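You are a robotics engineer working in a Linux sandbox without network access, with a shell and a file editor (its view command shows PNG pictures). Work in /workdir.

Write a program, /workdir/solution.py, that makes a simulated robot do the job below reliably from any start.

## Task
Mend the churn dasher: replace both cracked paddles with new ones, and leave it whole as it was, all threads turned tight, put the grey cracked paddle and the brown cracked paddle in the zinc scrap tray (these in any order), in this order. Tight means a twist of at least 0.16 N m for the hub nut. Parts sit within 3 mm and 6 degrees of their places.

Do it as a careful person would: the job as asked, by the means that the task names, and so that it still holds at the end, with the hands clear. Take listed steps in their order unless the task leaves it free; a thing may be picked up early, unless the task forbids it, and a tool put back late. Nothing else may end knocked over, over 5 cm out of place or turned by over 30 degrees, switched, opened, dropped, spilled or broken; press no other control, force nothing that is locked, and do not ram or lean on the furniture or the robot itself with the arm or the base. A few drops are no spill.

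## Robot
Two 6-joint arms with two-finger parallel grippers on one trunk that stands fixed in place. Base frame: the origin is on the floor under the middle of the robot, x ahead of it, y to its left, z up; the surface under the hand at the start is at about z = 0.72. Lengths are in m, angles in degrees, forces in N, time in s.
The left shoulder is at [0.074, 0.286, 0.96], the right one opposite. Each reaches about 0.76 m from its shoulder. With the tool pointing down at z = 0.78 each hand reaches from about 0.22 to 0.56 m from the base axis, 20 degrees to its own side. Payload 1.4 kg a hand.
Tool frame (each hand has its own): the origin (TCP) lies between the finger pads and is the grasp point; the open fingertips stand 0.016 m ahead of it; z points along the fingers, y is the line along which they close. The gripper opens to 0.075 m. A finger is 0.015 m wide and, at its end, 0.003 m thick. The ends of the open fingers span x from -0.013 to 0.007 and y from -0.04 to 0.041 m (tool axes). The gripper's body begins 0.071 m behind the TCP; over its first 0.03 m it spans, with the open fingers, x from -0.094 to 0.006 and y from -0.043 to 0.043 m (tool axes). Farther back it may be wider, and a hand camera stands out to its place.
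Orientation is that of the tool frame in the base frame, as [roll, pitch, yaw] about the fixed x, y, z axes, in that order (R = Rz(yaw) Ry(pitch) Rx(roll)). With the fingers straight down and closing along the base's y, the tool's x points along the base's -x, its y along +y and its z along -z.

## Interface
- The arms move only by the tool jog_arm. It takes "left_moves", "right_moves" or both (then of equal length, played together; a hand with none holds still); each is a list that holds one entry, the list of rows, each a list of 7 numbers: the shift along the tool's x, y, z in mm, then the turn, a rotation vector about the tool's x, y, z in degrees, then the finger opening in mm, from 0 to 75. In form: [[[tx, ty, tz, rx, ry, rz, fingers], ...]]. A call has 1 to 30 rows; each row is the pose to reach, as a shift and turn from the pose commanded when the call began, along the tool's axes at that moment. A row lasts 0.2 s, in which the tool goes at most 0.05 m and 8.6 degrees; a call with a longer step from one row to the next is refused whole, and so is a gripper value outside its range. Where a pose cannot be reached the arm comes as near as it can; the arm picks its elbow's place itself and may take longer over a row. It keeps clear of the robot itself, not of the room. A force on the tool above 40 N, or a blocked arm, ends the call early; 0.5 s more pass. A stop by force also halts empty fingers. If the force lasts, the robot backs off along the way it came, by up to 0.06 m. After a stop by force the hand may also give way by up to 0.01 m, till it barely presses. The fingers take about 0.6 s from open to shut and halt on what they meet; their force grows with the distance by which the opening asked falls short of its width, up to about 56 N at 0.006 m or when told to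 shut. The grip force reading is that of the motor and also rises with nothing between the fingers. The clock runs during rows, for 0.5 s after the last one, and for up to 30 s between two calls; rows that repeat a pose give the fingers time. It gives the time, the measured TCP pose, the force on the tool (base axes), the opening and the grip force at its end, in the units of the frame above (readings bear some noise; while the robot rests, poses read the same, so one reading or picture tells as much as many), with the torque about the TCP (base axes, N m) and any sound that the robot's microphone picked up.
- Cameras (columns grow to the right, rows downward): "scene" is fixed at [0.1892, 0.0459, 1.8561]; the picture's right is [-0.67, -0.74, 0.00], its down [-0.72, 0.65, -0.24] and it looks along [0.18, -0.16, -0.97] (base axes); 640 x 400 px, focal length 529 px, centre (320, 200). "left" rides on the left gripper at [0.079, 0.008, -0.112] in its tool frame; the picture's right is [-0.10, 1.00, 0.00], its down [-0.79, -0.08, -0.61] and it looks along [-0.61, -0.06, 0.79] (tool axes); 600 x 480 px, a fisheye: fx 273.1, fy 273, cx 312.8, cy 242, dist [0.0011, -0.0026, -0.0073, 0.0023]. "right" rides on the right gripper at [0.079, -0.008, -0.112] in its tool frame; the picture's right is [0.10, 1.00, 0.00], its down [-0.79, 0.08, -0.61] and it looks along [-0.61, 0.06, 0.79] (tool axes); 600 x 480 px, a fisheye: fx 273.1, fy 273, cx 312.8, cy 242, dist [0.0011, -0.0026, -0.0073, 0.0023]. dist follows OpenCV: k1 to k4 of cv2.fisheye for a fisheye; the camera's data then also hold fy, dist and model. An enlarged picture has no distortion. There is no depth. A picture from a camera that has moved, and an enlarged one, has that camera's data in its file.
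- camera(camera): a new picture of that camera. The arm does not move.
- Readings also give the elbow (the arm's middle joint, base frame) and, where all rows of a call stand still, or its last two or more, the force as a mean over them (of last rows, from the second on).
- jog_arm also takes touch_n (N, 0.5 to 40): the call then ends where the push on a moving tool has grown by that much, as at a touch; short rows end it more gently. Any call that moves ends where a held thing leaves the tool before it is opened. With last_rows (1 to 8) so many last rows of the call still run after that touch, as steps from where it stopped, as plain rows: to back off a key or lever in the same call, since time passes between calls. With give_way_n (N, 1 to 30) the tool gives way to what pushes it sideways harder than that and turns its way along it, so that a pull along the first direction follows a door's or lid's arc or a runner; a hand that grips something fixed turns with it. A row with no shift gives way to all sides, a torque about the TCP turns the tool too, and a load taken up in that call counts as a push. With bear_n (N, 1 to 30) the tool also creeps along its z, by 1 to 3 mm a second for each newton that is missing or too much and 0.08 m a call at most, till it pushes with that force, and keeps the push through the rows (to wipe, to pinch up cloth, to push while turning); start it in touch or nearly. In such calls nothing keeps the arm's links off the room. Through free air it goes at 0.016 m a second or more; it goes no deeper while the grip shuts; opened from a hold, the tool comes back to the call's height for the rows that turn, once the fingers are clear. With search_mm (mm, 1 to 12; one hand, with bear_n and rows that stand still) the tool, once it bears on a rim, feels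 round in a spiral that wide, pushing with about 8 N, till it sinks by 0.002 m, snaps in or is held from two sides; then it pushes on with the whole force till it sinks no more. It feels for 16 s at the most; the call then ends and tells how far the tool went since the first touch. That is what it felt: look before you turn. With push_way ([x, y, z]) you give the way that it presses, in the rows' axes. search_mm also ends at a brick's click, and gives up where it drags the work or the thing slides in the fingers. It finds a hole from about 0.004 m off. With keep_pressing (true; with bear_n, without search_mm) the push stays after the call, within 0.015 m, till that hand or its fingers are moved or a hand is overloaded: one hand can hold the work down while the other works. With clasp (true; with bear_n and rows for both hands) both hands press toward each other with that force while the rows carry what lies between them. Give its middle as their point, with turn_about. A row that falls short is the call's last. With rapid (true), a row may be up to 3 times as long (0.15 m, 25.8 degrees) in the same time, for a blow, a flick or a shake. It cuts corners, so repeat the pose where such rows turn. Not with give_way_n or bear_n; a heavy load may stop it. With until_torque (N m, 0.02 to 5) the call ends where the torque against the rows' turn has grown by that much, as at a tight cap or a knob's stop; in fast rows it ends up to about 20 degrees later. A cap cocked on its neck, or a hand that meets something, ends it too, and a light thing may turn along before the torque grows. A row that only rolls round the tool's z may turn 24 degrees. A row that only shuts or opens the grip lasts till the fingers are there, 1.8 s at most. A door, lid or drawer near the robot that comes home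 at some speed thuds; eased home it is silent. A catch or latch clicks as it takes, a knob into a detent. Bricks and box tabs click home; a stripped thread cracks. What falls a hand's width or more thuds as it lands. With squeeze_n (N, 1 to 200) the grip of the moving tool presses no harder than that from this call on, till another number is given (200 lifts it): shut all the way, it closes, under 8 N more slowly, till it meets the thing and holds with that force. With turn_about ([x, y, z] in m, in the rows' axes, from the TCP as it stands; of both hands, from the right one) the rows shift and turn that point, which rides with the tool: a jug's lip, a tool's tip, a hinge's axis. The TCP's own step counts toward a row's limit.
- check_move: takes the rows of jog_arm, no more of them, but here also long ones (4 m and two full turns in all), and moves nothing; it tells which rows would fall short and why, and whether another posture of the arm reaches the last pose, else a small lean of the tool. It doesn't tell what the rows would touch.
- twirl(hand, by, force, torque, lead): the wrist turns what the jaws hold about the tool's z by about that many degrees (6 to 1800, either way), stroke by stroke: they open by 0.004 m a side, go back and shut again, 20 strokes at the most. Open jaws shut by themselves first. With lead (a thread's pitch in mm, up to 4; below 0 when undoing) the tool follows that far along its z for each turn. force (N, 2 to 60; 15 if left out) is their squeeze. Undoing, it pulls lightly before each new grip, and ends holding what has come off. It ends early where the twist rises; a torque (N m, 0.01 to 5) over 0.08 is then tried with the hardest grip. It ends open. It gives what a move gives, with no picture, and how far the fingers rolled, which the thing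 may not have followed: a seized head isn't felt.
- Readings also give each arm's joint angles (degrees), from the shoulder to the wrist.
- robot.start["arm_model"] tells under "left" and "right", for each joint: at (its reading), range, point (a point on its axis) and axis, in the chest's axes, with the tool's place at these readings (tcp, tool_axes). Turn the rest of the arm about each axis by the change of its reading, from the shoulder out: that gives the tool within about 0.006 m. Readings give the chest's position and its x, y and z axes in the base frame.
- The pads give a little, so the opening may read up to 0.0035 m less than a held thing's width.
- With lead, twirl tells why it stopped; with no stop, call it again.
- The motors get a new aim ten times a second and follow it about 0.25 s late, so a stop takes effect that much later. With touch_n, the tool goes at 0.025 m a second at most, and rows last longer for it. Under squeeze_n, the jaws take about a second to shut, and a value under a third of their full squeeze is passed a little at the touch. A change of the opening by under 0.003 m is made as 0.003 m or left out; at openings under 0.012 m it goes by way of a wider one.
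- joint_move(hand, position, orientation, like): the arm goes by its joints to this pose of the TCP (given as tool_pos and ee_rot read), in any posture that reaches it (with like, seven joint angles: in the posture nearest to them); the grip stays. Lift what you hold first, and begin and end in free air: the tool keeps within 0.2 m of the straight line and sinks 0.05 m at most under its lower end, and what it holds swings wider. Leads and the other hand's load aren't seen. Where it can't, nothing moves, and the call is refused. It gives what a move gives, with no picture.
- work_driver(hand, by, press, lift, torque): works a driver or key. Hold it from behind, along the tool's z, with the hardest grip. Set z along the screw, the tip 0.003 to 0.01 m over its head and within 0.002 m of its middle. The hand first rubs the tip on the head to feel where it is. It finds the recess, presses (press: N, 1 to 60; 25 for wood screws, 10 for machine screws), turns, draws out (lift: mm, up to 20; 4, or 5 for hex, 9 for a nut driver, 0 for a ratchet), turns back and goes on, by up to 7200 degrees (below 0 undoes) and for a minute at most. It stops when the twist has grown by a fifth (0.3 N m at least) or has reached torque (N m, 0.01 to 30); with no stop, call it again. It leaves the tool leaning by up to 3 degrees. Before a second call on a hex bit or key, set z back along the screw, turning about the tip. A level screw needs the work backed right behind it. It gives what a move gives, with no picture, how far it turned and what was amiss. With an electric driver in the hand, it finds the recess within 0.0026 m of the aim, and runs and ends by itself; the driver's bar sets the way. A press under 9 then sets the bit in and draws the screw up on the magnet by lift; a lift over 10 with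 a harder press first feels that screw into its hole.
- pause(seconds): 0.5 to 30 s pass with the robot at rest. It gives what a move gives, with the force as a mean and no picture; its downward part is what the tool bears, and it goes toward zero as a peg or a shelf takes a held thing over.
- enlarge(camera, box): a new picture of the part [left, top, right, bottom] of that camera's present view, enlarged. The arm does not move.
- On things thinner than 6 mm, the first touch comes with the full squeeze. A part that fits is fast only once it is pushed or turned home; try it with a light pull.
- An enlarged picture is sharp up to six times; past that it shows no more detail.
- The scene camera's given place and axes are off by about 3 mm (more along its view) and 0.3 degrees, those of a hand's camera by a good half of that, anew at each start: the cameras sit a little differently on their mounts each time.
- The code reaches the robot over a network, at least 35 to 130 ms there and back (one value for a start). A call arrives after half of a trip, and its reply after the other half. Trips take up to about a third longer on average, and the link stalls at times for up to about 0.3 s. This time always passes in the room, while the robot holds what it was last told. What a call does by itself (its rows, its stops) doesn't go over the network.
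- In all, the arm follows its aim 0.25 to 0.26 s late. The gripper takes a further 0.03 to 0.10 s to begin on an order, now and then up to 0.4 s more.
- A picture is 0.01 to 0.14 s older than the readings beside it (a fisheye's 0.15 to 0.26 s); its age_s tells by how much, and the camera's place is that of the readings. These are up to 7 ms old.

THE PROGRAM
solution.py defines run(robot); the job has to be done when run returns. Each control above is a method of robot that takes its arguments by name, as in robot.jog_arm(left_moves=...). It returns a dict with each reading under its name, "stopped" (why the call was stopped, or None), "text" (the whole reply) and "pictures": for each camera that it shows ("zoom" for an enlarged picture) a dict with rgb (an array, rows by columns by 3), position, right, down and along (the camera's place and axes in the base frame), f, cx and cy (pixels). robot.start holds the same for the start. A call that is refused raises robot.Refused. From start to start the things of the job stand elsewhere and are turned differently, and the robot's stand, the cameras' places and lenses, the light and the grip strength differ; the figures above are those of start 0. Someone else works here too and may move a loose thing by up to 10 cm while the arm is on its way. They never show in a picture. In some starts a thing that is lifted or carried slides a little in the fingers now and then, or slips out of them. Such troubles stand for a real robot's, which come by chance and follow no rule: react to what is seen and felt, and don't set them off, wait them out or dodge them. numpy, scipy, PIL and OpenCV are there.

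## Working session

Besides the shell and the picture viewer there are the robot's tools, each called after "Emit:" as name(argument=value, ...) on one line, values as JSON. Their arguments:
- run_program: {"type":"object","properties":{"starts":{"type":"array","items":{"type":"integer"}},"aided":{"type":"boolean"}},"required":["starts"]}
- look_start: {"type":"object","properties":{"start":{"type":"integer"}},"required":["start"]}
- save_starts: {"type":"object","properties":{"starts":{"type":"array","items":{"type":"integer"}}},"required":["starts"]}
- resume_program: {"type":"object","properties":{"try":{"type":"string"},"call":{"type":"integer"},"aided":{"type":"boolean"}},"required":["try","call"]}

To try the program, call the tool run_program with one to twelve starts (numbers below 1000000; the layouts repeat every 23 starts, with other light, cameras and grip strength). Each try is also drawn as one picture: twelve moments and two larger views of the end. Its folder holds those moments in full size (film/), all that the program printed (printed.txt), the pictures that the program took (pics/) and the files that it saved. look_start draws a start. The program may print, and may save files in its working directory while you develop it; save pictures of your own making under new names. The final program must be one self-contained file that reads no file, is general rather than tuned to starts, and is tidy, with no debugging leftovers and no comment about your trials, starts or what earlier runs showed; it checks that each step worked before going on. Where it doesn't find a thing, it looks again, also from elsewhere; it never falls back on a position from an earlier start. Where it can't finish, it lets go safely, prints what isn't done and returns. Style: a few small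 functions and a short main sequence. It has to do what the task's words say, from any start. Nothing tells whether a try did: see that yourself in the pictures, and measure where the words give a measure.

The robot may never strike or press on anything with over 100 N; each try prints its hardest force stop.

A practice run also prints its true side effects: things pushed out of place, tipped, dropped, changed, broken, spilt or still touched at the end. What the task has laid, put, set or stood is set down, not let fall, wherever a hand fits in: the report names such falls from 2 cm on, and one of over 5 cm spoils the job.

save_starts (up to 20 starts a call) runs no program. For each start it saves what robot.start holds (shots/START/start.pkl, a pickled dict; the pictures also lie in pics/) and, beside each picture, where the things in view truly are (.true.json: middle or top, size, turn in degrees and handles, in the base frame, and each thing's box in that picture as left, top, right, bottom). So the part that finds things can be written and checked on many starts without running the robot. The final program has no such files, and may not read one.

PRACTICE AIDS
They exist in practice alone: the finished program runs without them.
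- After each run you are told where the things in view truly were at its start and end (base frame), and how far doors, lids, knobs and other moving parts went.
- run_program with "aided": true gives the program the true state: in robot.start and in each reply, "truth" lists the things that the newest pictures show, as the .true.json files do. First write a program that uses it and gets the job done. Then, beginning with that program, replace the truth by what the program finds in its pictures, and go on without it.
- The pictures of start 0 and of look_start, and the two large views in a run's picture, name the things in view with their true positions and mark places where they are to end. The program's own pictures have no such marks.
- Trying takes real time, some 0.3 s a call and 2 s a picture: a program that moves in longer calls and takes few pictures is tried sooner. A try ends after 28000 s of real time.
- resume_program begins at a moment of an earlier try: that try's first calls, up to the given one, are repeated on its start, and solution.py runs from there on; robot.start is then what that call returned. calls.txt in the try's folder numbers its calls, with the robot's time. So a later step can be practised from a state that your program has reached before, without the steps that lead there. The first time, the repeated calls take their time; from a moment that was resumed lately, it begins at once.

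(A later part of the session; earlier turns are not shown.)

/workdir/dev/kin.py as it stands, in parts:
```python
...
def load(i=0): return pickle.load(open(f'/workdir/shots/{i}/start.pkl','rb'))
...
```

Emit:
run_program(starts=[1,11,13,19,21,6], aided=true)

```text
start 1: the program ran to its end; ended at 33 s after 26 calls; force stops 0; side effects: none; picture: runs/008_start1/film.png
truly, at the start (base frame, m): paddle middle [0.506, 0.214, 0.777], turned -31.0 degrees; paddle middle [0.487, -0.362, 0.809], turned -45.0 degrees; paddle middle [0.487, -0.298, 0.809], turned 45.0 degrees; paddle middle [0.475, 0.163, 0.777], turned -31.0 degrees; hub nut middle [0.455, -0.33, 0.866], turned -90.0 degrees; cracked paddle middle [0.423, -0.362, 0.809], turned -135.0 degrees; cracked paddle middle [0.423, -0.298, 0.809], turned 135.0 degrees; scrap tray top [0.583, -0.128, 0.724], turned 86.0 degrees; dasher hub middle [0.455, -0.33, 0.795], turned -90.0 degrees; paddle rest middle [0.49, 0.188, 0.737], turned -121.0 degrees; zinc scrap tray middle [0.583, -0.128, 0.735], turned 86.0 degrees
truly, at the end (base frame, m): paddle middle [0.506, 0.214, 0.777], turned -31.0 degrees; paddle middle [0.487, -0.362, 0.809], turned -45.0 degrees; paddle middle [0.487, -0.298, 0.809], turned 45.0 degrees; paddle middle [0.475, 0.163, 0.777], turned -31.0 degrees; hub nut middle [0.455, -0.33, 0.866], turned -90.0 degrees; cracked paddle middle [0.423, -0.362, 0.809], turned -135.0 degrees; cracked paddle middle [0.423, -0.298, 0.809], turned 135.0 degrees; scrap tray top [0.583, -0.128, 0.724], turned 86.0 degrees; paddle rest middle [0.49, 0.188, 0.737], turned -121.0 degrees; dasher hub middle [0.455, -0.33, 0.795], turned -90.0 degrees; zinc scrap tray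 middle [0.583, -0.128, 0.735], turned 86.0 degrees
5 0.1 q [-4.4, 19.3, 0.0, 97.6, 42.7, 88.6, -4.0] stop None
 t 11.0 [0.4219, -0.3616, 0.8928] [179.1, 19.6, -135.7] F [0.2, 0.5, 0.8] M [-0.01, 0.01, -0.02] op 0.075 0.0 q [-11.8, 19.0, 0.0, 101.5, 49.0, 73.3, -54.7] stop None
 t 13.4 [0.4515, -0.3312, 0.9127] [-179.7, 10.9, -90.2] F [-3.3, -0.3, -0.3] M [0.05, 0.02, -0.05] op 0.075 0.1 q [-2.9, 27.5, 0.0, 84.4, 68.3, 79.1, -92.7] stop None
 t 17.6 [0.3978, -0.3301, 0.8986] [-179.2, 44.6, -178.3] F [1.2, -0.8, -0.3] M [-0.01, 0.04, 0.07] op 0.075 0.1 q [-6.9, -8.6, 0.0, 140.8, 3.4, 84.8, -6.1] stop None
 t 20.2 [0.417, -0.2942, 0.9015] [179.4, 19.9, 134.8] F [-2.8, -1.3, -0.5] M [0.01, -0.02, 0.04] op 0.075 0.0 q [2.5, 14.3, 0.0, 105.8, 45.7, 104.1, 45.8] stop None
 t 22.6 [0.4561, -0.3288, 0.9105] [179.9, 10.5, 90.3] F [1.7, 0.9, 0.6] M [-0.09, 0.03, 0.04] op 0.075 0.1 q [-6.0, 28.6, 0.0, 83.2, 66.8, 100.4, 83.5] stop None
real 87.7226300239563
 t 25.0 [0.43, -0.3007, 0.9302] [180.0, 0.1, 100.4] F [3.8, 0.2, 0.5] M [-0.03, -0.02, -0.02] op 0.075 0.1 q [-6.6, 24.6, 0.0, 85.9, 69.5, 90.1, 73.1] stop None
24 t 26.9 [0.4269, -0.3027, 0.9313] [179.3, 0.0, -116.4] F [6.1, 0.5, 1.2] M [-0.06, 0.06, -0.04] op 0.075 0.1 q [5.2, 27.0, 0.0, 82.2, 71.5, 89.6, -58.4] stop None
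24 t 28.7 [0.4275, -0.2995, 0.9317] [-179.4, -0.5, 101.0] F [0.0, -0.7, -0.2] M [0.05, 0.01, 0.06] op 0.075 0.1 q [-6.6, 24.8, 0.0, 85.3, 70.6, 89.7, 72.4] stop None
16 t 31.1 [0.4274, -0.3021, 0.9317] [179.4, 0.0, -116.4] F [5.3, 0.5, 0.8] M [0.01, 0.07, -0.03] op 0.075 0.0 q [5.4, 27.0, 0.0, 82.1, 71.5, 89.6, -58.3] stop None
16 t 33.4 [0.4271, -0.2993, 0.9316] [-179.5, -0.6, 101.1] F [4.2, -0.4, 1.2] M [0.01, 0.02, 0.05] op 0.075 0.0 q [-6.6, 24.7, 0.0, 85.6, 70.4, 89.6, 72.2] stop None
time_s: 33.4
left_tool_pos: [0.4614, 0.1857, 0.894]
left_ee_rot: [-179.0, 19.5, 173.7]
left_force: [1.6, -0.4, 0.2]
left_ft_torque: [-0.01, 0.05, -0.02]
left_opening: 0.075
left_grip_force: 0.1
left_joint angles: [15.8, 25.6, 0.0, 92.7, 42.3, 92.1, 8.9]
left_elbow: [0.189, 0.2641, 1.1979]
right_tool_pos: [0.4271, -0.2993, 0.9316]
right_ee_rot: [-179.5, -0.6, 101.1]
right_force: [4.2, -0.4, 1.2]
right_ft_torque: [0.01, 0.02, 0.05]
right_opening: 0.075
right_grip_force: 0.0
right_joint angles: [-6.6, 24.7, 0.0, 85.6, 70.4, 89.6, 72.2]
right_elbow: [0.1891, -0.3151, 1.1999]
right joints allow a turn about the tool's z of: [40.0, -200.0]
chest position: [-0.0001, 0.0001, 0.96]
chest axes: [[1.0, 0.0, 0.0], [0.0, 1.0, 0.0], [0.0, 0.0, 1.0]]
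real 115.23514246940613

start 11: the program ran to its end; ended at 37 s after 26 calls; force stops 0; side effects: none; picture: runs/008_start11/film.png
truly, at the start (base frame, m): paddle middle [0.52, 0.263, 0.777], turned 31.0 degrees; paddle middle [0.587, -0.312, 0.809], turned -45.0 degrees; paddle middle [0.587, -0.248, 0.809], turned 45.0 degrees; paddle middle [0.552, 0.212, 0.777], turned 31.0 degrees; hub nut middle [0.555, -0.28, 0.866], turned -90.0 degrees; cracked paddle middle [0.523, -0.312, 0.809], turned -135.0 degrees; cracked paddle middle [0.523, -0.248, 0.809], turned 135.0 degrees; scrap tray top [0.463, -0.068, 0.724], turned 152.0 degrees; paddle rest middle [0.536, 0.237, 0.737], turned -59.0 degrees
truly, at the end (base frame, m): paddle middle [0.52, 0.263, 0.777], turned 31.0 degrees; paddle middle [0.587, -0.312, 0.809], turned -45.0 degrees; paddle middle [0.587, -0.248, 0.809], turned 45.0 degrees; paddle middle [0.552, 0.212, 0.777], turned 31.0 degrees; hub nut middle [0.555, -0.28, 0.866], turned -90.0 degrees; cracked paddle middle [0.523, -0.312, 0.809], turned -135.0 degrees; cracked paddle middle [0.523, -0.248, 0.809], turned 135.0 degrees; scrap tray top [0.463, -0.068, 0.724], turned 152.0 degrees; paddle rest middle [0.536, 0.237, 0.737], turned -59.0 degrees; dasher hub middle [0.555, -0.28, 0.795], turned -90.0 degrees; zinc scrap tray middle [0.463, -0.068, 0.735], turned 152.0 degrees
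0.01] op 0.075 0.1 q [2.3, 43.8, 0.0, 59.5, 56.6, 91.0, 2.1] stop None
 t 13.4 [0.5249, -0.3123, 0.8918] [-179.7, 19.7, -135.8] F [3.5, 0.0, 0.6] M [-0.02, 0.01, -0.01] op 0.075 0.1 q [-2.7, 39.0, 0.0, 71.7, 55.4, 76.0, -45.2] stop None
 t 16.0 [0.5517, -0.2816, 0.9183] [-179.0, 10.7, -89.8] F [3.9, 0.6, 2.8] M [0.07, 0.09, -0.01] op 0.075 0.0 q [3.6, 57.8, 0.0, 31.4, 89.1, 79.4, -86.3] stop None
 t 20.1 [0.497, -0.2808, 0.8944] [-179.4, 43.9, -178.4] F [0.9, -0.2, -0.5] M [-0.02, -0.04, 0.05] op 0.075 0.0 q [3.0, 13.2, 0.0, 118.7, 4.2, 91.6, 1.0] stop None
 t 22.9 [0.5179, -0.2448, 0.9053] [179.3, 20.3, 134.4] F [-4.1, -1.9, -1.3] M [0.03, 0.01, 0.03] op 0.075 0.1 q [8.4, 37.8, 0.0, 70.6, 58.8, 105.9, 52.1] stop None
 t 25.2 [0.5514, -0.2771, 0.9088] [179.9, 11.3, 92.9] F [3.9, 0.0, 1.3] M [-0.06, 0.07, 0.03] op 0.075 0.1 q [1.4, 58.7, 0.0, 32.0, 88.9, 101.3, 88.5] stop None
real 91.2638213634491
 t 28.2 [0.4303, -0.3003, 0.932] [179.8, 0.0, 100.1] F [-1.5, 0.9, -2.0] M [-0.05, -0.03, -0.06] op 0.075 0.1 q [-6.6, 24.3, 0.0, 85.9, 69.6, 90.0, 73.3] stop None
24 t 30.0 [0.4353, -0.3014, 0.9399] [-179.2, 0.7, -116.1] F [5.1, 0.5, 1.2] M [0.01, 0.02, -0.07] op 0.075 0.2 q [5.4, 27.1, 0.0, 80.0, 71.9, 89.8, -58.5] stop None
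24 t 31.8 [0.4351, -0.3008, 0.9408] [178.9, 0.1, 101.1] F [4.1, 0.3, 0.2] M [-0.01, -0.02, 0.05] op 0.075 0.1 q [-6.6, 24.6, 0.0, 83.4, 70.8, 89.8, 72.3] stop None
16 t 34.2 [0.4351, -0.3026, 0.9401] [-179.2, 0.8, -116.4] F [4.6, -0.9, 1.5] M [0.03, 0.03, -0.08] op 0.075 0.0 q [5.2, 27.1, 0.0, 79.9, 72.0, 89.7, -58.4] stop None
16 t 36.6 [0.4351, -0.2998, 0.9408] [178.8, 0.0, 101.2] F [4.5, 0.8, 1.9] M [-0.06, 0.09, 0.08] op 0.075 0.0 q [-6.6, 24.6, 0.0, 83.4, 70.8, 89.6, 72.2] stop None
time_s: 36.6
left_tool_pos: [0.5119, 0.2353, 0.9006]
left_ee_rot: [-178.8, 20.3, -123.7]
left_force: [-2.5, 0.3, 0.5]
left_ft_torque: [-0.06, -0.01, -0.02]
left_opening: 0.075
left_grip_force: 0.1
left_joint angles: [9.9, 38.1, 0.0, 70.8, 61.4, 108.0, 64.4]
left_elbow: [0.2401, 0.2691, 1.168]
right_tool_pos: [0.4351, -0.2998, 0.9408]
right_ee_rot: [178.8, 0.0, 101.2]
right_force: [4.5, 0.8, 1.9]
right_ft_torque: [-0.06, 0.09, 0.08]
right_opening: 0.075
right_grip_force: 0.0
right_joint angles: [-6.6, 24.6, 0.0, 83.4, 70.8, 89.6, 72.2]
right_elbow: [0.1891, -0.3149, 1.2]
right joints allow a turn about the tool's z of: [40.0, -200.0]
chest position: [0.0001, -0.0, 0.9599]
chest axes: [[1.0, 0.0, 0.0], [0.0, 1.0, 0.0], [0.0, 0.0, 1.0]]
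real 120.1791398525238

start 13: the program ran to its end; ended at 36 s after 26 calls; force stops 0; side effects: none; picture: runs/008_start13/film.png
truly, at the start (base frame, m): paddle middle [0.387, 0.255, 0.777], turned -8.0 degrees; paddle middle [0.537, -0.162, 0.809], turned -45.0 degrees; paddle middle [0.537, -0.098, 0.809], turned 45.0 degrees; paddle middle [0.378, 0.196, 0.777], turned -8.0 degrees; hub nut middle [0.505, -0.13, 0.866], turned -90.0 degrees; cracked paddle middle [0.473, -0.162, 0.809], turned -135.0 degrees; cracked paddle middle [0.473, -0.098, 0.809], turned 135.0 degrees; scrap tray top [0.636, 0.095, 0.724], turned 179.0 degrees; paddle rest middle [0.382, 0.226, 0.737], turned -98.0 degrees; dasher hub middle [0.505, -0.13, 0.795], turned -90.0 degrees; zinc scrap tray middle [0.636, 0.095, 0.735], turned 179.0 degrees
truly, at the end (base frame, m): paddle middle [0.387, 0.255, 0.777], turned -8.0 degrees; paddle middle [0.537, -0.162, 0.809], turned -45.0 degrees; paddle middle [0.537, -0.098, 0.809], turned 45.0 degrees; paddle middle [0.378, 0.196, 0.777], turned -8.0 degrees; hub nut middle [0.505, -0.13, 0.866], turned -90.0 degrees; cracked paddle middle [0.473, -0.162, 0.809], turned -135.0 degrees; cracked paddle middle [0.473, -0.098, 0.809], turned 135.0 degrees; scrap tray top [0.636, 0.095, 0.724], turned 179.0 degrees; paddle rest middle [0.382, 0.226, 0.737], turned -98.0 degrees; dasher hub middle [0.505, -0.13, 0.795], turned -90.0 degrees; zinc scrap tray middle [0.636, 0.095, 0.735], turned 179.0 degrees
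8, 39.1, 0.0, 67.9, 54.9, 97.4, 20.9] stop None
 t 12.6 [0.4729, -0.1641, 0.8917] [-179.9, 18.9, -135.3] F [1.6, 1.8, -0.1] M [-0.05, 0.05, -0.03] op 0.075 0.1 q [17.5, 30.8, 0.0, 84.9, 47.3, 81.6, -25.9] stop None
 t 15.1 [0.506, -0.1337, 0.9192] [-178.7, 11.4, -90.0] F [-4.2, -1.8, -1.7] M [0.03, -0.02, -0.08] op 0.075 0.1 q [21.8, 48.7, 0.0, 48.2, 77.6, 79.9, -67.6] stop None
 t 19.2 [0.4434, -0.1306, 0.892] [-178.8, 43.9, -178.3] F [2.0, 0.2, 0.4] M [-0.01, 0.06, 0.04] op 0.075 0.0 q [29.6, 12.0, 0.0, 119.9, 8.2, 110.0, 21.0] stop None
 t 21.9 [0.469, -0.0923, 0.9098] [178.8, 20.9, 135.0] F [-4.7, -3.3, -0.9] M [-0.02, -0.07, 0.03] op 0.075 0.0 q [29.0, 39.8, 0.0, 66.0, 67.0, 109.7, 72.5] stop None
 t 24.3 [0.5051, -0.1318, 0.9099] [179.7, 9.9, 90.1] F [-4.7, -0.6, -1.3] M [0.01, -0.05, 0.05] op 0.075 0.1 q [19.1, 50.3, 0.0, 47.4, 85.3, 99.5, 109.2] stop None
real 79.01208448410034
 t 27.6 [0.4283, -0.2982, 0.9267] [-179.4, -0.2, 100.2] F [-0.7, 0.6, -1.6] M [-0.03, -0.04, -0.02] op 0.075 0.1 q [-6.3, 24.8, 0.0, 86.5, 69.3, 90.0, 73.5] stop None
24 t 29.4 [0.4297, -0.3023, 0.9335] [179.8, 0.2, -116.6] F [4.1, -0.2, 1.6] M [-0.03, 0.08, -0.09] op 0.075 0.1 q [5.3, 27.1, 0.0, 81.5, 71.5, 89.8, -58.0] stop None
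24 t 31.1 [0.43, -0.2999, 0.934] [179.9, -0.4, 101.0] F [3.1, -0.6, 1.4] M [-0.03, 0.03, 0.06] op 0.075 0.1 q [-6.7, 24.6, 0.0, 85.1, 70.3, 89.5, 72.3] stop None
16 t 33.5 [0.4303, -0.3015, 0.9334] [179.5, 0.5, -116.5] F [5.4, -0.1, 2.1] M [-0.04, 0.06, -0.07] op 0.075 0.1 q [5.3, 27.3, 0.0, 81.2, 71.7, 89.4, -58.3] stop None
16 t 35.9 [0.4298, -0.2995, 0.9331] [-179.8, -0.6, 101.1] F [5.1, -0.4, 0.8] M [-0.02, 0.03, 0.03] op 0.075 0.1 q [-6.7, 24.9, 0.0, 84.8, 70.6, 89.5, 72.2] stop None
time_s: 35.9
left_tool_pos: [0.3528, 0.2272, 0.901]
left_ee_rot: [-179.2, 20.5, -163.4]
left_force: [-0.7, 0.3, -0.2]
left_ft_torque: [-0.02, -0.04, -0.05]
left_opening: 0.075
left_grip_force: 0.0
left_joint angles: [15.3, 1.0, 0.0, 121.6, 39.4, 100.0, 30.2]
left_elbow: [0.0841, 0.293, 1.2241]
right_tool_pos: [0.4298, -0.2995, 0.9331]
right_ee_rot: [-179.8, -0.6, 101.1]
right_force: [5.1, -0.4, 0.8]
right_ft_torque: [-0.02, 0.03, 0.03]
right_opening: 0.075
right_grip_force: 0.1
right_joint angles: [-6.7, 24.9, 0.0, 84.8, 70.6, 89.5, 72.2]
right_elbow: [0.19, -0.3152, 1.199]
right joints allow a turn about the tool's z of: [40.0, -200.0]
chest position: [0.0001, 0.0001, 0.9599]
chest axes: [[1.0, 0.0, 0.0], [0.0, 1.0, 0.0], [0.0, 0.0, 1.0]]
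real 109.17877626419067

start 19: the program ran to its end; ended at 36 s after 26 calls; force stops 0; side effects: none; picture: runs/008_start19/film.png
truly, at the start (base frame, m): paddle middle [0.54, 0.298, 0.777], turned -2.0 degrees; paddle middle [0.487, -0.212, 0.809], turned -45.0 degrees; paddle middle [0.487, -0.148, 0.809], turned 45.0 degrees; paddle middle [0.538, 0.238, 0.777], turned -2.0 degrees; hub nut middle [0.455, -0.18, 0.866], turned -90.0 degrees; cracked paddle middle [0.423, -0.212, 0.809], turned -135.0 degrees; cracked paddle middle [0.423, -0.148, 0.809], turned 135.0 degrees; scrap tray top [0.513, 0.08, 0.724], turned 158.0 degrees; paddle rest middle [0.539, 0.268, 0.737], turned -92.0 degrees; dasher hub middle [0.455, -0.18, 0.795], turned -90.0 degrees
truly, at the end (base frame, m): paddle middle [0.54, 0.298, 0.777], turned -2.0 degrees; paddle middle [0.487, -0.212, 0.809], turned -45.0 degrees; paddle middle [0.487, -0.148, 0.809], turned 45.0 degrees; paddle middle [0.538, 0.238, 0.777], turned -2.0 degrees; hub nut middle [0.455, -0.18, 0.866], turned -90.0 degrees; cracked paddle middle [0.423, -0.212, 0.809], turned -135.0 degrees; cracked paddle middle [0.423, -0.148, 0.809], turned 135.0 degrees; scrap tray top [0.513, 0.08, 0.724], turned 158.0 degrees; paddle rest middle [0.539, 0.268, 0.737], turned -92.0 degrees; dasher hub middle [0.455, -0.18, 0.795], turned -90.0 degrees; zinc scrap tray middle [0.513, 0.08, 0.735], turned 158.0 degrees
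8.0, 23.5, 0.0, 91.4, 45.5, 96.0, 17.3] stop None
 t 12.9 [0.4272, -0.2162, 0.8956] [-179.5, 19.6, -135.2] F [2.4, 1.2, -0.7] M [-0.04, 0.0, -0.06] op 0.0751 0.0 q [11.9, 17.8, 0.0, 102.9, 42.4, 79.9, -31.4] stop None
 t 15.4 [0.4503, -0.1819, 0.9146] [-179.8, 10.7, -90.4] F [-3.4, -0.8, -0.7] M [0.05, 0.03, -0.04] op 0.0751 0.1 q [18.5, 30.9, 0.0, 78.9, 66.5, 79.9, -70.8] stop None
 t 19.4 [0.3961, -0.1805, 0.8966] [-178.7, 44.3, -178.1] F [3.8, 2.0, 0.3] M [0.0, 0.01, 0.0] op 0.0751 0.0 q [25.5, -2.4, 0.0, 135.0, 6.0, 107.4, 17.5] stop None
 t 22.1 [0.4187, -0.1438, 0.9038] [179.2, 20.6, 135.3] F [-2.7, -0.3, -1.2] M [0.02, -0.02, 0.04] op 0.0751 0.0 q [25.8, 23.7, 0.0, 92.3, 56.0, 109.1, 69.0] stop None
 t 24.5 [0.4544, -0.1808, 0.9097] [-179.9, 10.3, 90.1] F [-2.9, -1.2, -1.2] M [-0.02, -0.02, 0.02] op 0.0751 0.0 q [15.0, 32.4, 0.0, 77.7, 72.7, 100.0, 105.2] stop None
real 85.70163679122925
 t 27.3 [0.4302, -0.3004, 0.9295] [179.8, -0.2, 100.0] F [2.8, 0.1, 0.1] M [-0.03, 0.0, -0.03] op 0.0751 0.1 q [-6.7, 24.5, 0.0, 86.3, 69.2, 89.8, 73.3] stop None
24 t 29.2 [0.4288, -0.301, 0.9319] [179.7, 0.2, -116.4] F [6.5, -0.9, 0.9] M [-0.05, 0.04, -0.06] op 0.0751 0.1 q [5.5, 27.0, 0.0, 82.0, 71.2, 89.7, -58.1] stop None
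24 t 31.0 [0.43, -0.2981, 0.9324] [179.8, -0.3, 100.7] F [4.3, -0.3, 1.4] M [0.09, 0.02, 0.03] op 0.0751 0.0 q [-6.4, 24.4, 0.0, 85.7, 69.8, 89.7, 72.9] stop None
16 t 33.4 [0.4294, -0.2998, 0.9321] [-180.0, 0.4, -116.6] F [5.1, -0.3, 1.6] M [0.07, 0.05, -0.08] op 0.0751 0.0 q [5.7, 26.8, 0.0, 82.2, 70.8, 89.7, -57.8] stop None
16 t 35.7 [0.4286, -0.2976, 0.9315] [179.9, -0.4, 100.8] F [1.5, 0.5, -1.0] M [0.02, 0.02, 0.09] op 0.0751 0.1 q [-6.4, 24.3, 0.0, 86.1, 69.6, 89.6, 72.8] stop None
time_s: 35.7
left_tool_pos: [0.5143, 0.2646, 0.9007]
left_ee_rot: [-178.9, 20.6, -157.7]
left_force: [-2.0, 0.3, 0.0]
left_ft_torque: [-0.02, -0.04, -0.05]
left_opening: 0.0751
left_grip_force: 0.1
left_joint angles: [5.1, 33.4, 0.0, 79.2, 48.5, 98.4, 25.8]
left_elbow: [0.2251, 0.2851, 1.18]
right_tool_pos: [0.4286, -0.2976, 0.9315]
right_ee_rot: [179.9, -0.4, 100.8]
right_force: [1.5, 0.5, -1.0]
right_ft_torque: [0.02, 0.02, 0.09]
right_opening: 0.0751
right_grip_force: 0.1
right_joint angles: [-6.4, 24.3, 0.0, 86.1, 69.6, 89.6, 72.8]
right_elbow: [0.188, -0.3139, 1.2009]
right joints allow a turn about the tool's z of: [40.0, -200.0]
chest position: [-0.0, 0.0, 0.9601]
chest axes: [[1.0, 0.0, 0.0], [0.0, 1.0, 0.0], [0.0, 0.0, 1.0]]
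real 109.93615937232971

start 21: the program ran to its end; ended at 33 s after 26 calls; force stops 0; side effects: none; picture: runs/008_start21/film.png
truly, at the start (base frame, m): paddle middle [0.456, 0.316, 0.777], turned -1.0 degrees; paddle middle [0.487, -0.212, 0.809], turned -45.0 degrees; paddle middle [0.487, -0.148, 0.809], turned 45.0 degrees; paddle middle [0.455, 0.256, 0.777], turned -1.0 degrees; hub nut middle [0.455, -0.18, 0.866], turned -90.0 degrees; cracked paddle middle [0.423, -0.212, 0.809], turned -135.0 degrees; cracked paddle middle [0.423, -0.148, 0.809], turned 135.0 degrees; scrap tray top [0.477, 0.08, 0.724], turned -109.0 degrees; dasher hub middle [0.455, -0.18, 0.795], turned -90.0 degrees; zinc scrap tray middle [0.477, 0.08, 0.735], turned -109.0 degrees; paddle rest middle [0.456, 0.286, 0.737], turned -91.0 degrees
truly, at the end (base frame, m): paddle middle [0.456, 0.316, 0.777], turned -1.0 degrees; paddle middle [0.487, -0.212, 0.809], turned -45.0 degrees; paddle middle [0.487, -0.148, 0.809], turned 45.0 degrees; paddle middle [0.455, 0.256, 0.777], turned -1.0 degrees; hub nut middle [0.455, -0.18, 0.866], turned -90.0 degrees; cracked paddle middle [0.423, -0.212, 0.809], turned -135.0 degrees; cracked paddle middle [0.423, -0.148, 0.809], turned 135.0 degrees; scrap tray top [0.477, 0.08, 0.724], turned -109.0 degrees; paddle rest middle [0.456, 0.286, 0.737], turned -91.0 degrees; dasher hub middle [0.455, -0.18, 0.795], turned -90.0 degrees; zinc scrap tray middle [0.477, 0.08, 0.735], turned -109.0 degrees
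q [17.6, 23.9, 0.0, 91.1, 45.6, 96.0, 16.9] stop None
 t 11.0 [0.4207, -0.2149, 0.8892] [-180.0, 19.3, -135.2] F [2.2, 0.3, 0.0] M [0.03, -0.04, -0.02] op 0.075 0.1 q [12.1, 17.4, 0.0, 104.8, 41.3, 79.8, -31.1] stop None
 t 13.4 [0.4521, -0.181, 0.9153] [-179.4, 10.9, -90.1] F [-3.1, -1.2, -0.4] M [0.0, -0.03, -0.06] op 0.075 0.0 q [18.5, 30.9, 0.0, 78.7, 66.4, 79.9, -71.0] stop None
 t 17.4 [0.3946, -0.1812, 0.8968] [-178.9, 43.7, -178.0] F [-1.0, -0.1, 0.3] M [-0.04, 0.07, 0.05] op 0.075 0.1 q [25.4, -2.5, 0.0, 134.8, 6.9, 107.0, 17.4] stop None
 t 20.1 [0.4203, -0.1437, 0.9035] [179.2, 21.0, 134.9] F [-2.6, -2.2, -0.7] M [-0.01, -0.03, 0.05] op 0.075 0.0 q [25.9, 24.0, 0.0, 92.0, 56.1, 109.6, 69.5] stop None
 t 22.5 [0.4543, -0.1801, 0.9101] [179.8, 10.2, 90.0] F [-5.9, -1.4, -1.7] M [0.04, -0.01, 0.06] op 0.075 0.1 q [15.1, 32.1, 0.0, 78.0, 72.4, 99.9, 105.3] stop None
real 67.83401298522949
 t 25.2 [0.4278, -0.3004, 0.9274] [-179.3, -0.2, 99.9] F [1.5, -0.3, -0.7] M [-0.04, 0.0, -0.04] op 0.075 0.3 q [-6.6, 24.8, 0.0, 86.3, 69.7, 90.1, 73.5] stop None
24 t 27.0 [0.4295, -0.301, 0.9335] [179.9, 0.2, -116.2] F [5.9, 1.0, 0.3] M [-0.04, 0.08, -0.06] op 0.075 0.2 q [5.5, 26.9, 0.0, 81.8, 71.3, 89.7, -58.3] stop None
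24 t 28.7 [0.4292, -0.2988, 0.9333] [-179.8, -0.3, 101.0] F [4.0, -0.4, 0.7] M [-0.01, 0.05, 0.08] op 0.075 0.0 q [-6.5, 24.7, 0.0, 85.1, 70.5, 89.8, 72.5] stop None
16 t 31.1 [0.4297, -0.301, 0.9337] [179.7, 0.3, -116.3] F [4.2, 0.0, 2.0] M [0.0, 0.05, -0.05] op 0.075 0.1 q [5.4, 27.0, 0.0, 81.5, 71.6, 89.6, -58.2] stop None
16 t 33.4 [0.4289, -0.2982, 0.9334] [-179.7, -0.4, 101.0] F [4.8, 0.0, 1.1] M [0.03, 0.04, 0.06] op 0.075 0.0 q [-6.4, 24.7, 0.0, 85.0, 70.7, 89.7, 72.6] stop None
time_s: 33.4
left_tool_pos: [0.4255, 0.2851, 0.8949]
left_ee_rot: [-179.2, 19.6, -156.3]
left_force: [-1.2, 0.0, -0.6]
left_ft_torque: [-0.02, -0.01, -0.02]
left_opening: 0.075
left_grip_force: 0.1
left_joint angles: [3.0, 15.2, 0.0, 106.6, 40.3, 97.9, 25.2]
left_elbow: [0.1489, 0.295, 1.2148]
right_tool_pos: [0.4289, -0.2982, 0.9334]
right_ee_rot: [-179.7, -0.4, 101.0]
right_force: [4.8, 0.0, 1.1]
right_ft_torque: [0.03, 0.04, 0.06]
right_opening: 0.075
right_grip_force: 0.0
right_joint angles: [-6.4, 24.7, 0.0, 85.0, 70.7, 89.7, 72.6]
right_elbow: [0.1899, -0.3141, 1.2001]
right joints allow a turn about the tool's z of: [40.0, -200.0]
chest position: [0.0, 0.0001, 0.9598]
chest axes: [[1.0, 0.0, 0.0], [0.0, 1.0, 0.0], [0.0, 0.0, 1.0]]
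real 89.53473162651062

start 6: the program ran to its end; ended at 37 s after 26 calls; force stops 0; side effects: none; picture: runs/008_start6/film.png
truly, at the start (base frame, m): paddle middle [0.575, 0.231, 0.777], turned 8.0 degrees; paddle middle [0.537, -0.312, 0.809], turned -45.0 degrees; paddle middle [0.537, -0.248, 0.809], turned 45.0 degrees; paddle middle [0.583, 0.172, 0.777], turned 8.0 degrees; hub nut middle [0.505, -0.28, 0.866], turned -90.0 degrees; cracked paddle middle [0.473, -0.312, 0.809], turned -135.0 degrees; cracked paddle middle [0.473, -0.248, 0.809], turned 135.0 degrees; scrap tray top [0.45, -0.067, 0.724], turned -108.0 degrees; paddle rest middle [0.578, 0.201, 0.737], turned -82.0 degrees
truly, at the end (base frame, m): paddle middle [0.575, 0.231, 0.777], turned 8.0 degrees; paddle middle [0.537, -0.312, 0.809], turned -45.0 degrees; paddle middle [0.537, -0.248, 0.809], turned 45.0 degrees; paddle middle [0.583, 0.172, 0.777], turned 8.0 degrees; hub nut middle [0.505, -0.28, 0.866], turned -90.0 degrees; cracked paddle middle [0.473, -0.312, 0.809], turned -135.0 degrees; cracked paddle middle [0.473, -0.248, 0.809], turned 135.0 degrees; scrap tray top [0.45, -0.067, 0.724], turned -108.0 degrees; paddle rest middle [0.578, 0.201, 0.737], turned -82.0 degrees; dasher hub middle [0.505, -0.28, 0.795], turned -90.0 degrees; zinc scrap tray middle [0.45, -0.067, 0.735], turned -108.0 degrees
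 0.04] op 0.075 0.0 q [2.7, 30.7, 0.0, 80.7, 48.2, 90.9, 2.6] stop None
 t 13.8 [0.4755, -0.3155, 0.8897] [-179.4, 19.5, -135.3] F [2.5, -0.9, 0.7] M [-0.02, -0.06, -0.03] op 0.075 0.0 q [-3.4, 27.7, 0.0, 90.1, 48.5, 76.0, -46.3] stop None
 t 16.3 [0.5026, -0.2795, 0.9187] [-179.3, 10.7, -90.3] F [-3.4, 0.2, 0.1] M [0.01, -0.03, -0.04] op 0.075 0.1 q [4.3, 39.3, 0.0, 64.4, 74.6, 79.4, -85.2] stop None
 t 20.5 [0.4461, -0.2818, 0.8943] [-179.4, 43.6, -178.7] F [2.5, -1.2, 0.3] M [0.01, 0.02, 0.04] op 0.075 0.1 q [3.4, 3.0, 0.0, 130.4, 3.0, 92.1, 1.5] stop None
 t 23.2 [0.4671, -0.2457, 0.9067] [179.0, 20.9, 134.8] F [-3.3, -1.2, -0.9] M [-0.01, -0.01, -0.03] op 0.075 0.0 q [9.4, 25.4, 0.0, 89.5, 51.9, 106.3, 52.6] stop None
 t 25.7 [0.5054, -0.2776, 0.9088] [180.0, 10.4, 90.2] F [-4.2, 0.2, -0.3] M [-0.01, 0.0, 0.0] op 0.075 0.1 q [1.2, 41.1, 0.0, 63.6, 75.4, 100.4, 91.0] stop None
real 93.24323320388794
 t 28.2 [0.4295, -0.3001, 0.9291] [-179.9, -0.2, 100.2] F [2.1, -0.4, 1.4] M [-0.01, 0.02, -0.07] op 0.075 0.0 q [-6.7, 24.6, 0.0, 86.1, 69.4, 89.8, 73.2] stop None
24 t 30.0 [0.429, -0.3039, 0.9305] [179.8, 0.5, -116.2] F [5.3, -0.3, 1.6] M [0.03, 0.04, -0.04] op 0.075 0.0 q [5.1, 26.6, 0.0, 82.8, 70.5, 89.5, -58.7] stop None
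24 t 31.8 [0.4295, -0.3009, 0.9313] [179.8, -0.4, 100.6] F [4.4, 0.2, 0.3] M [0.03, 0.04, 0.0] op 0.075 0.1 q [-6.9, 24.5, 0.0, 85.9, 69.5, 89.6, 72.5] stop None
16 t 34.2 [0.43, -0.303, 0.9307] [179.8, 0.6, -116.4] F [3.9, 0.4, 1.0] M [0.01, 0.02, -0.03] op 0.075 0.0 q [5.1, 27.0, 0.0, 82.2, 70.7, 89.4, -58.5] stop None
16 t 36.9 [0.4282, -0.3008, 0.9297] [-179.9, -0.6, 100.9] F [3.0, 0.0, 0.7] M [-0.06, 0.06, 0.04] op 0.075 0.0 q [-6.9, 24.6, 0.0, 86.1, 69.6, 89.5, 72.2] stop None
time_s: 36.9
left_tool_pos: [0.5491, 0.1974, 0.8997]
left_ee_rot: [-179.1, 20.1, -147.0]
left_force: [-2.4, 0.1, -1.2]
left_ft_torque: [-0.03, -0.04, -0.01]
left_opening: 0.075
left_grip_force: 0.1
left_joint angles: [12.9, 47.8, 0.0, 54.8, 62.5, 103.6, 44.0]
left_elbow: [0.27, 0.252, 1.1368]
right_tool_pos: [0.4282, -0.3008, 0.9297]
right_ee_rot: [-179.9, -0.6, 100.9]
right_force: [3.0, 0.0, 0.7]
right_ft_torque: [-0.06, 0.06, 0.04]
right_opening: 0.075
right_grip_force: 0.0
right_joint angles: [-6.9, 24.6, 0.0, 86.1, 69.6, 89.5, 72.2]
right_elbow: [0.1891, -0.315, 1.2]
right joints allow a turn about the tool's z of: [40.0, -200.0]
chest position: [-0.0, 0.0, 0.9599]
chest axes: [[1.0, 0.0, 0.0], [0.0, 1.0, 0.0], [0.0, 0.0, 1.0]]
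real 121.45812892913818
```

```bash
cd /workdir; ls runs runs/008_start1
```

```text
runs:
003_start13
003_start18
004_start3
005_start3
006_start3
007_start3
008_start1
008_start11
008_start13
008_start19
008_start21
008_start6

runs/008_start1:
calls.txt
film
film.png
log.pkl
pics
printed.txt
solution.py
```

```bash
cd /workdir; python3 - <<'EOF'
import pickle,cv2,numpy as np
def g(st,i): 
    im=pickle.load(open(f'runs/008_start{st}/log.pkl','rb'))[i]['pic']['rgb'][:,:,::-1]
    return (255*(im/255.)**0.7).astype(np.uint8)
cv2.imwrite('v/a.png',np.vstack([np.hstack([g(6,i) for i in r]) for r in ((2,3,5),(6,7,8))]))
EOF
```

```text
(no output)
```

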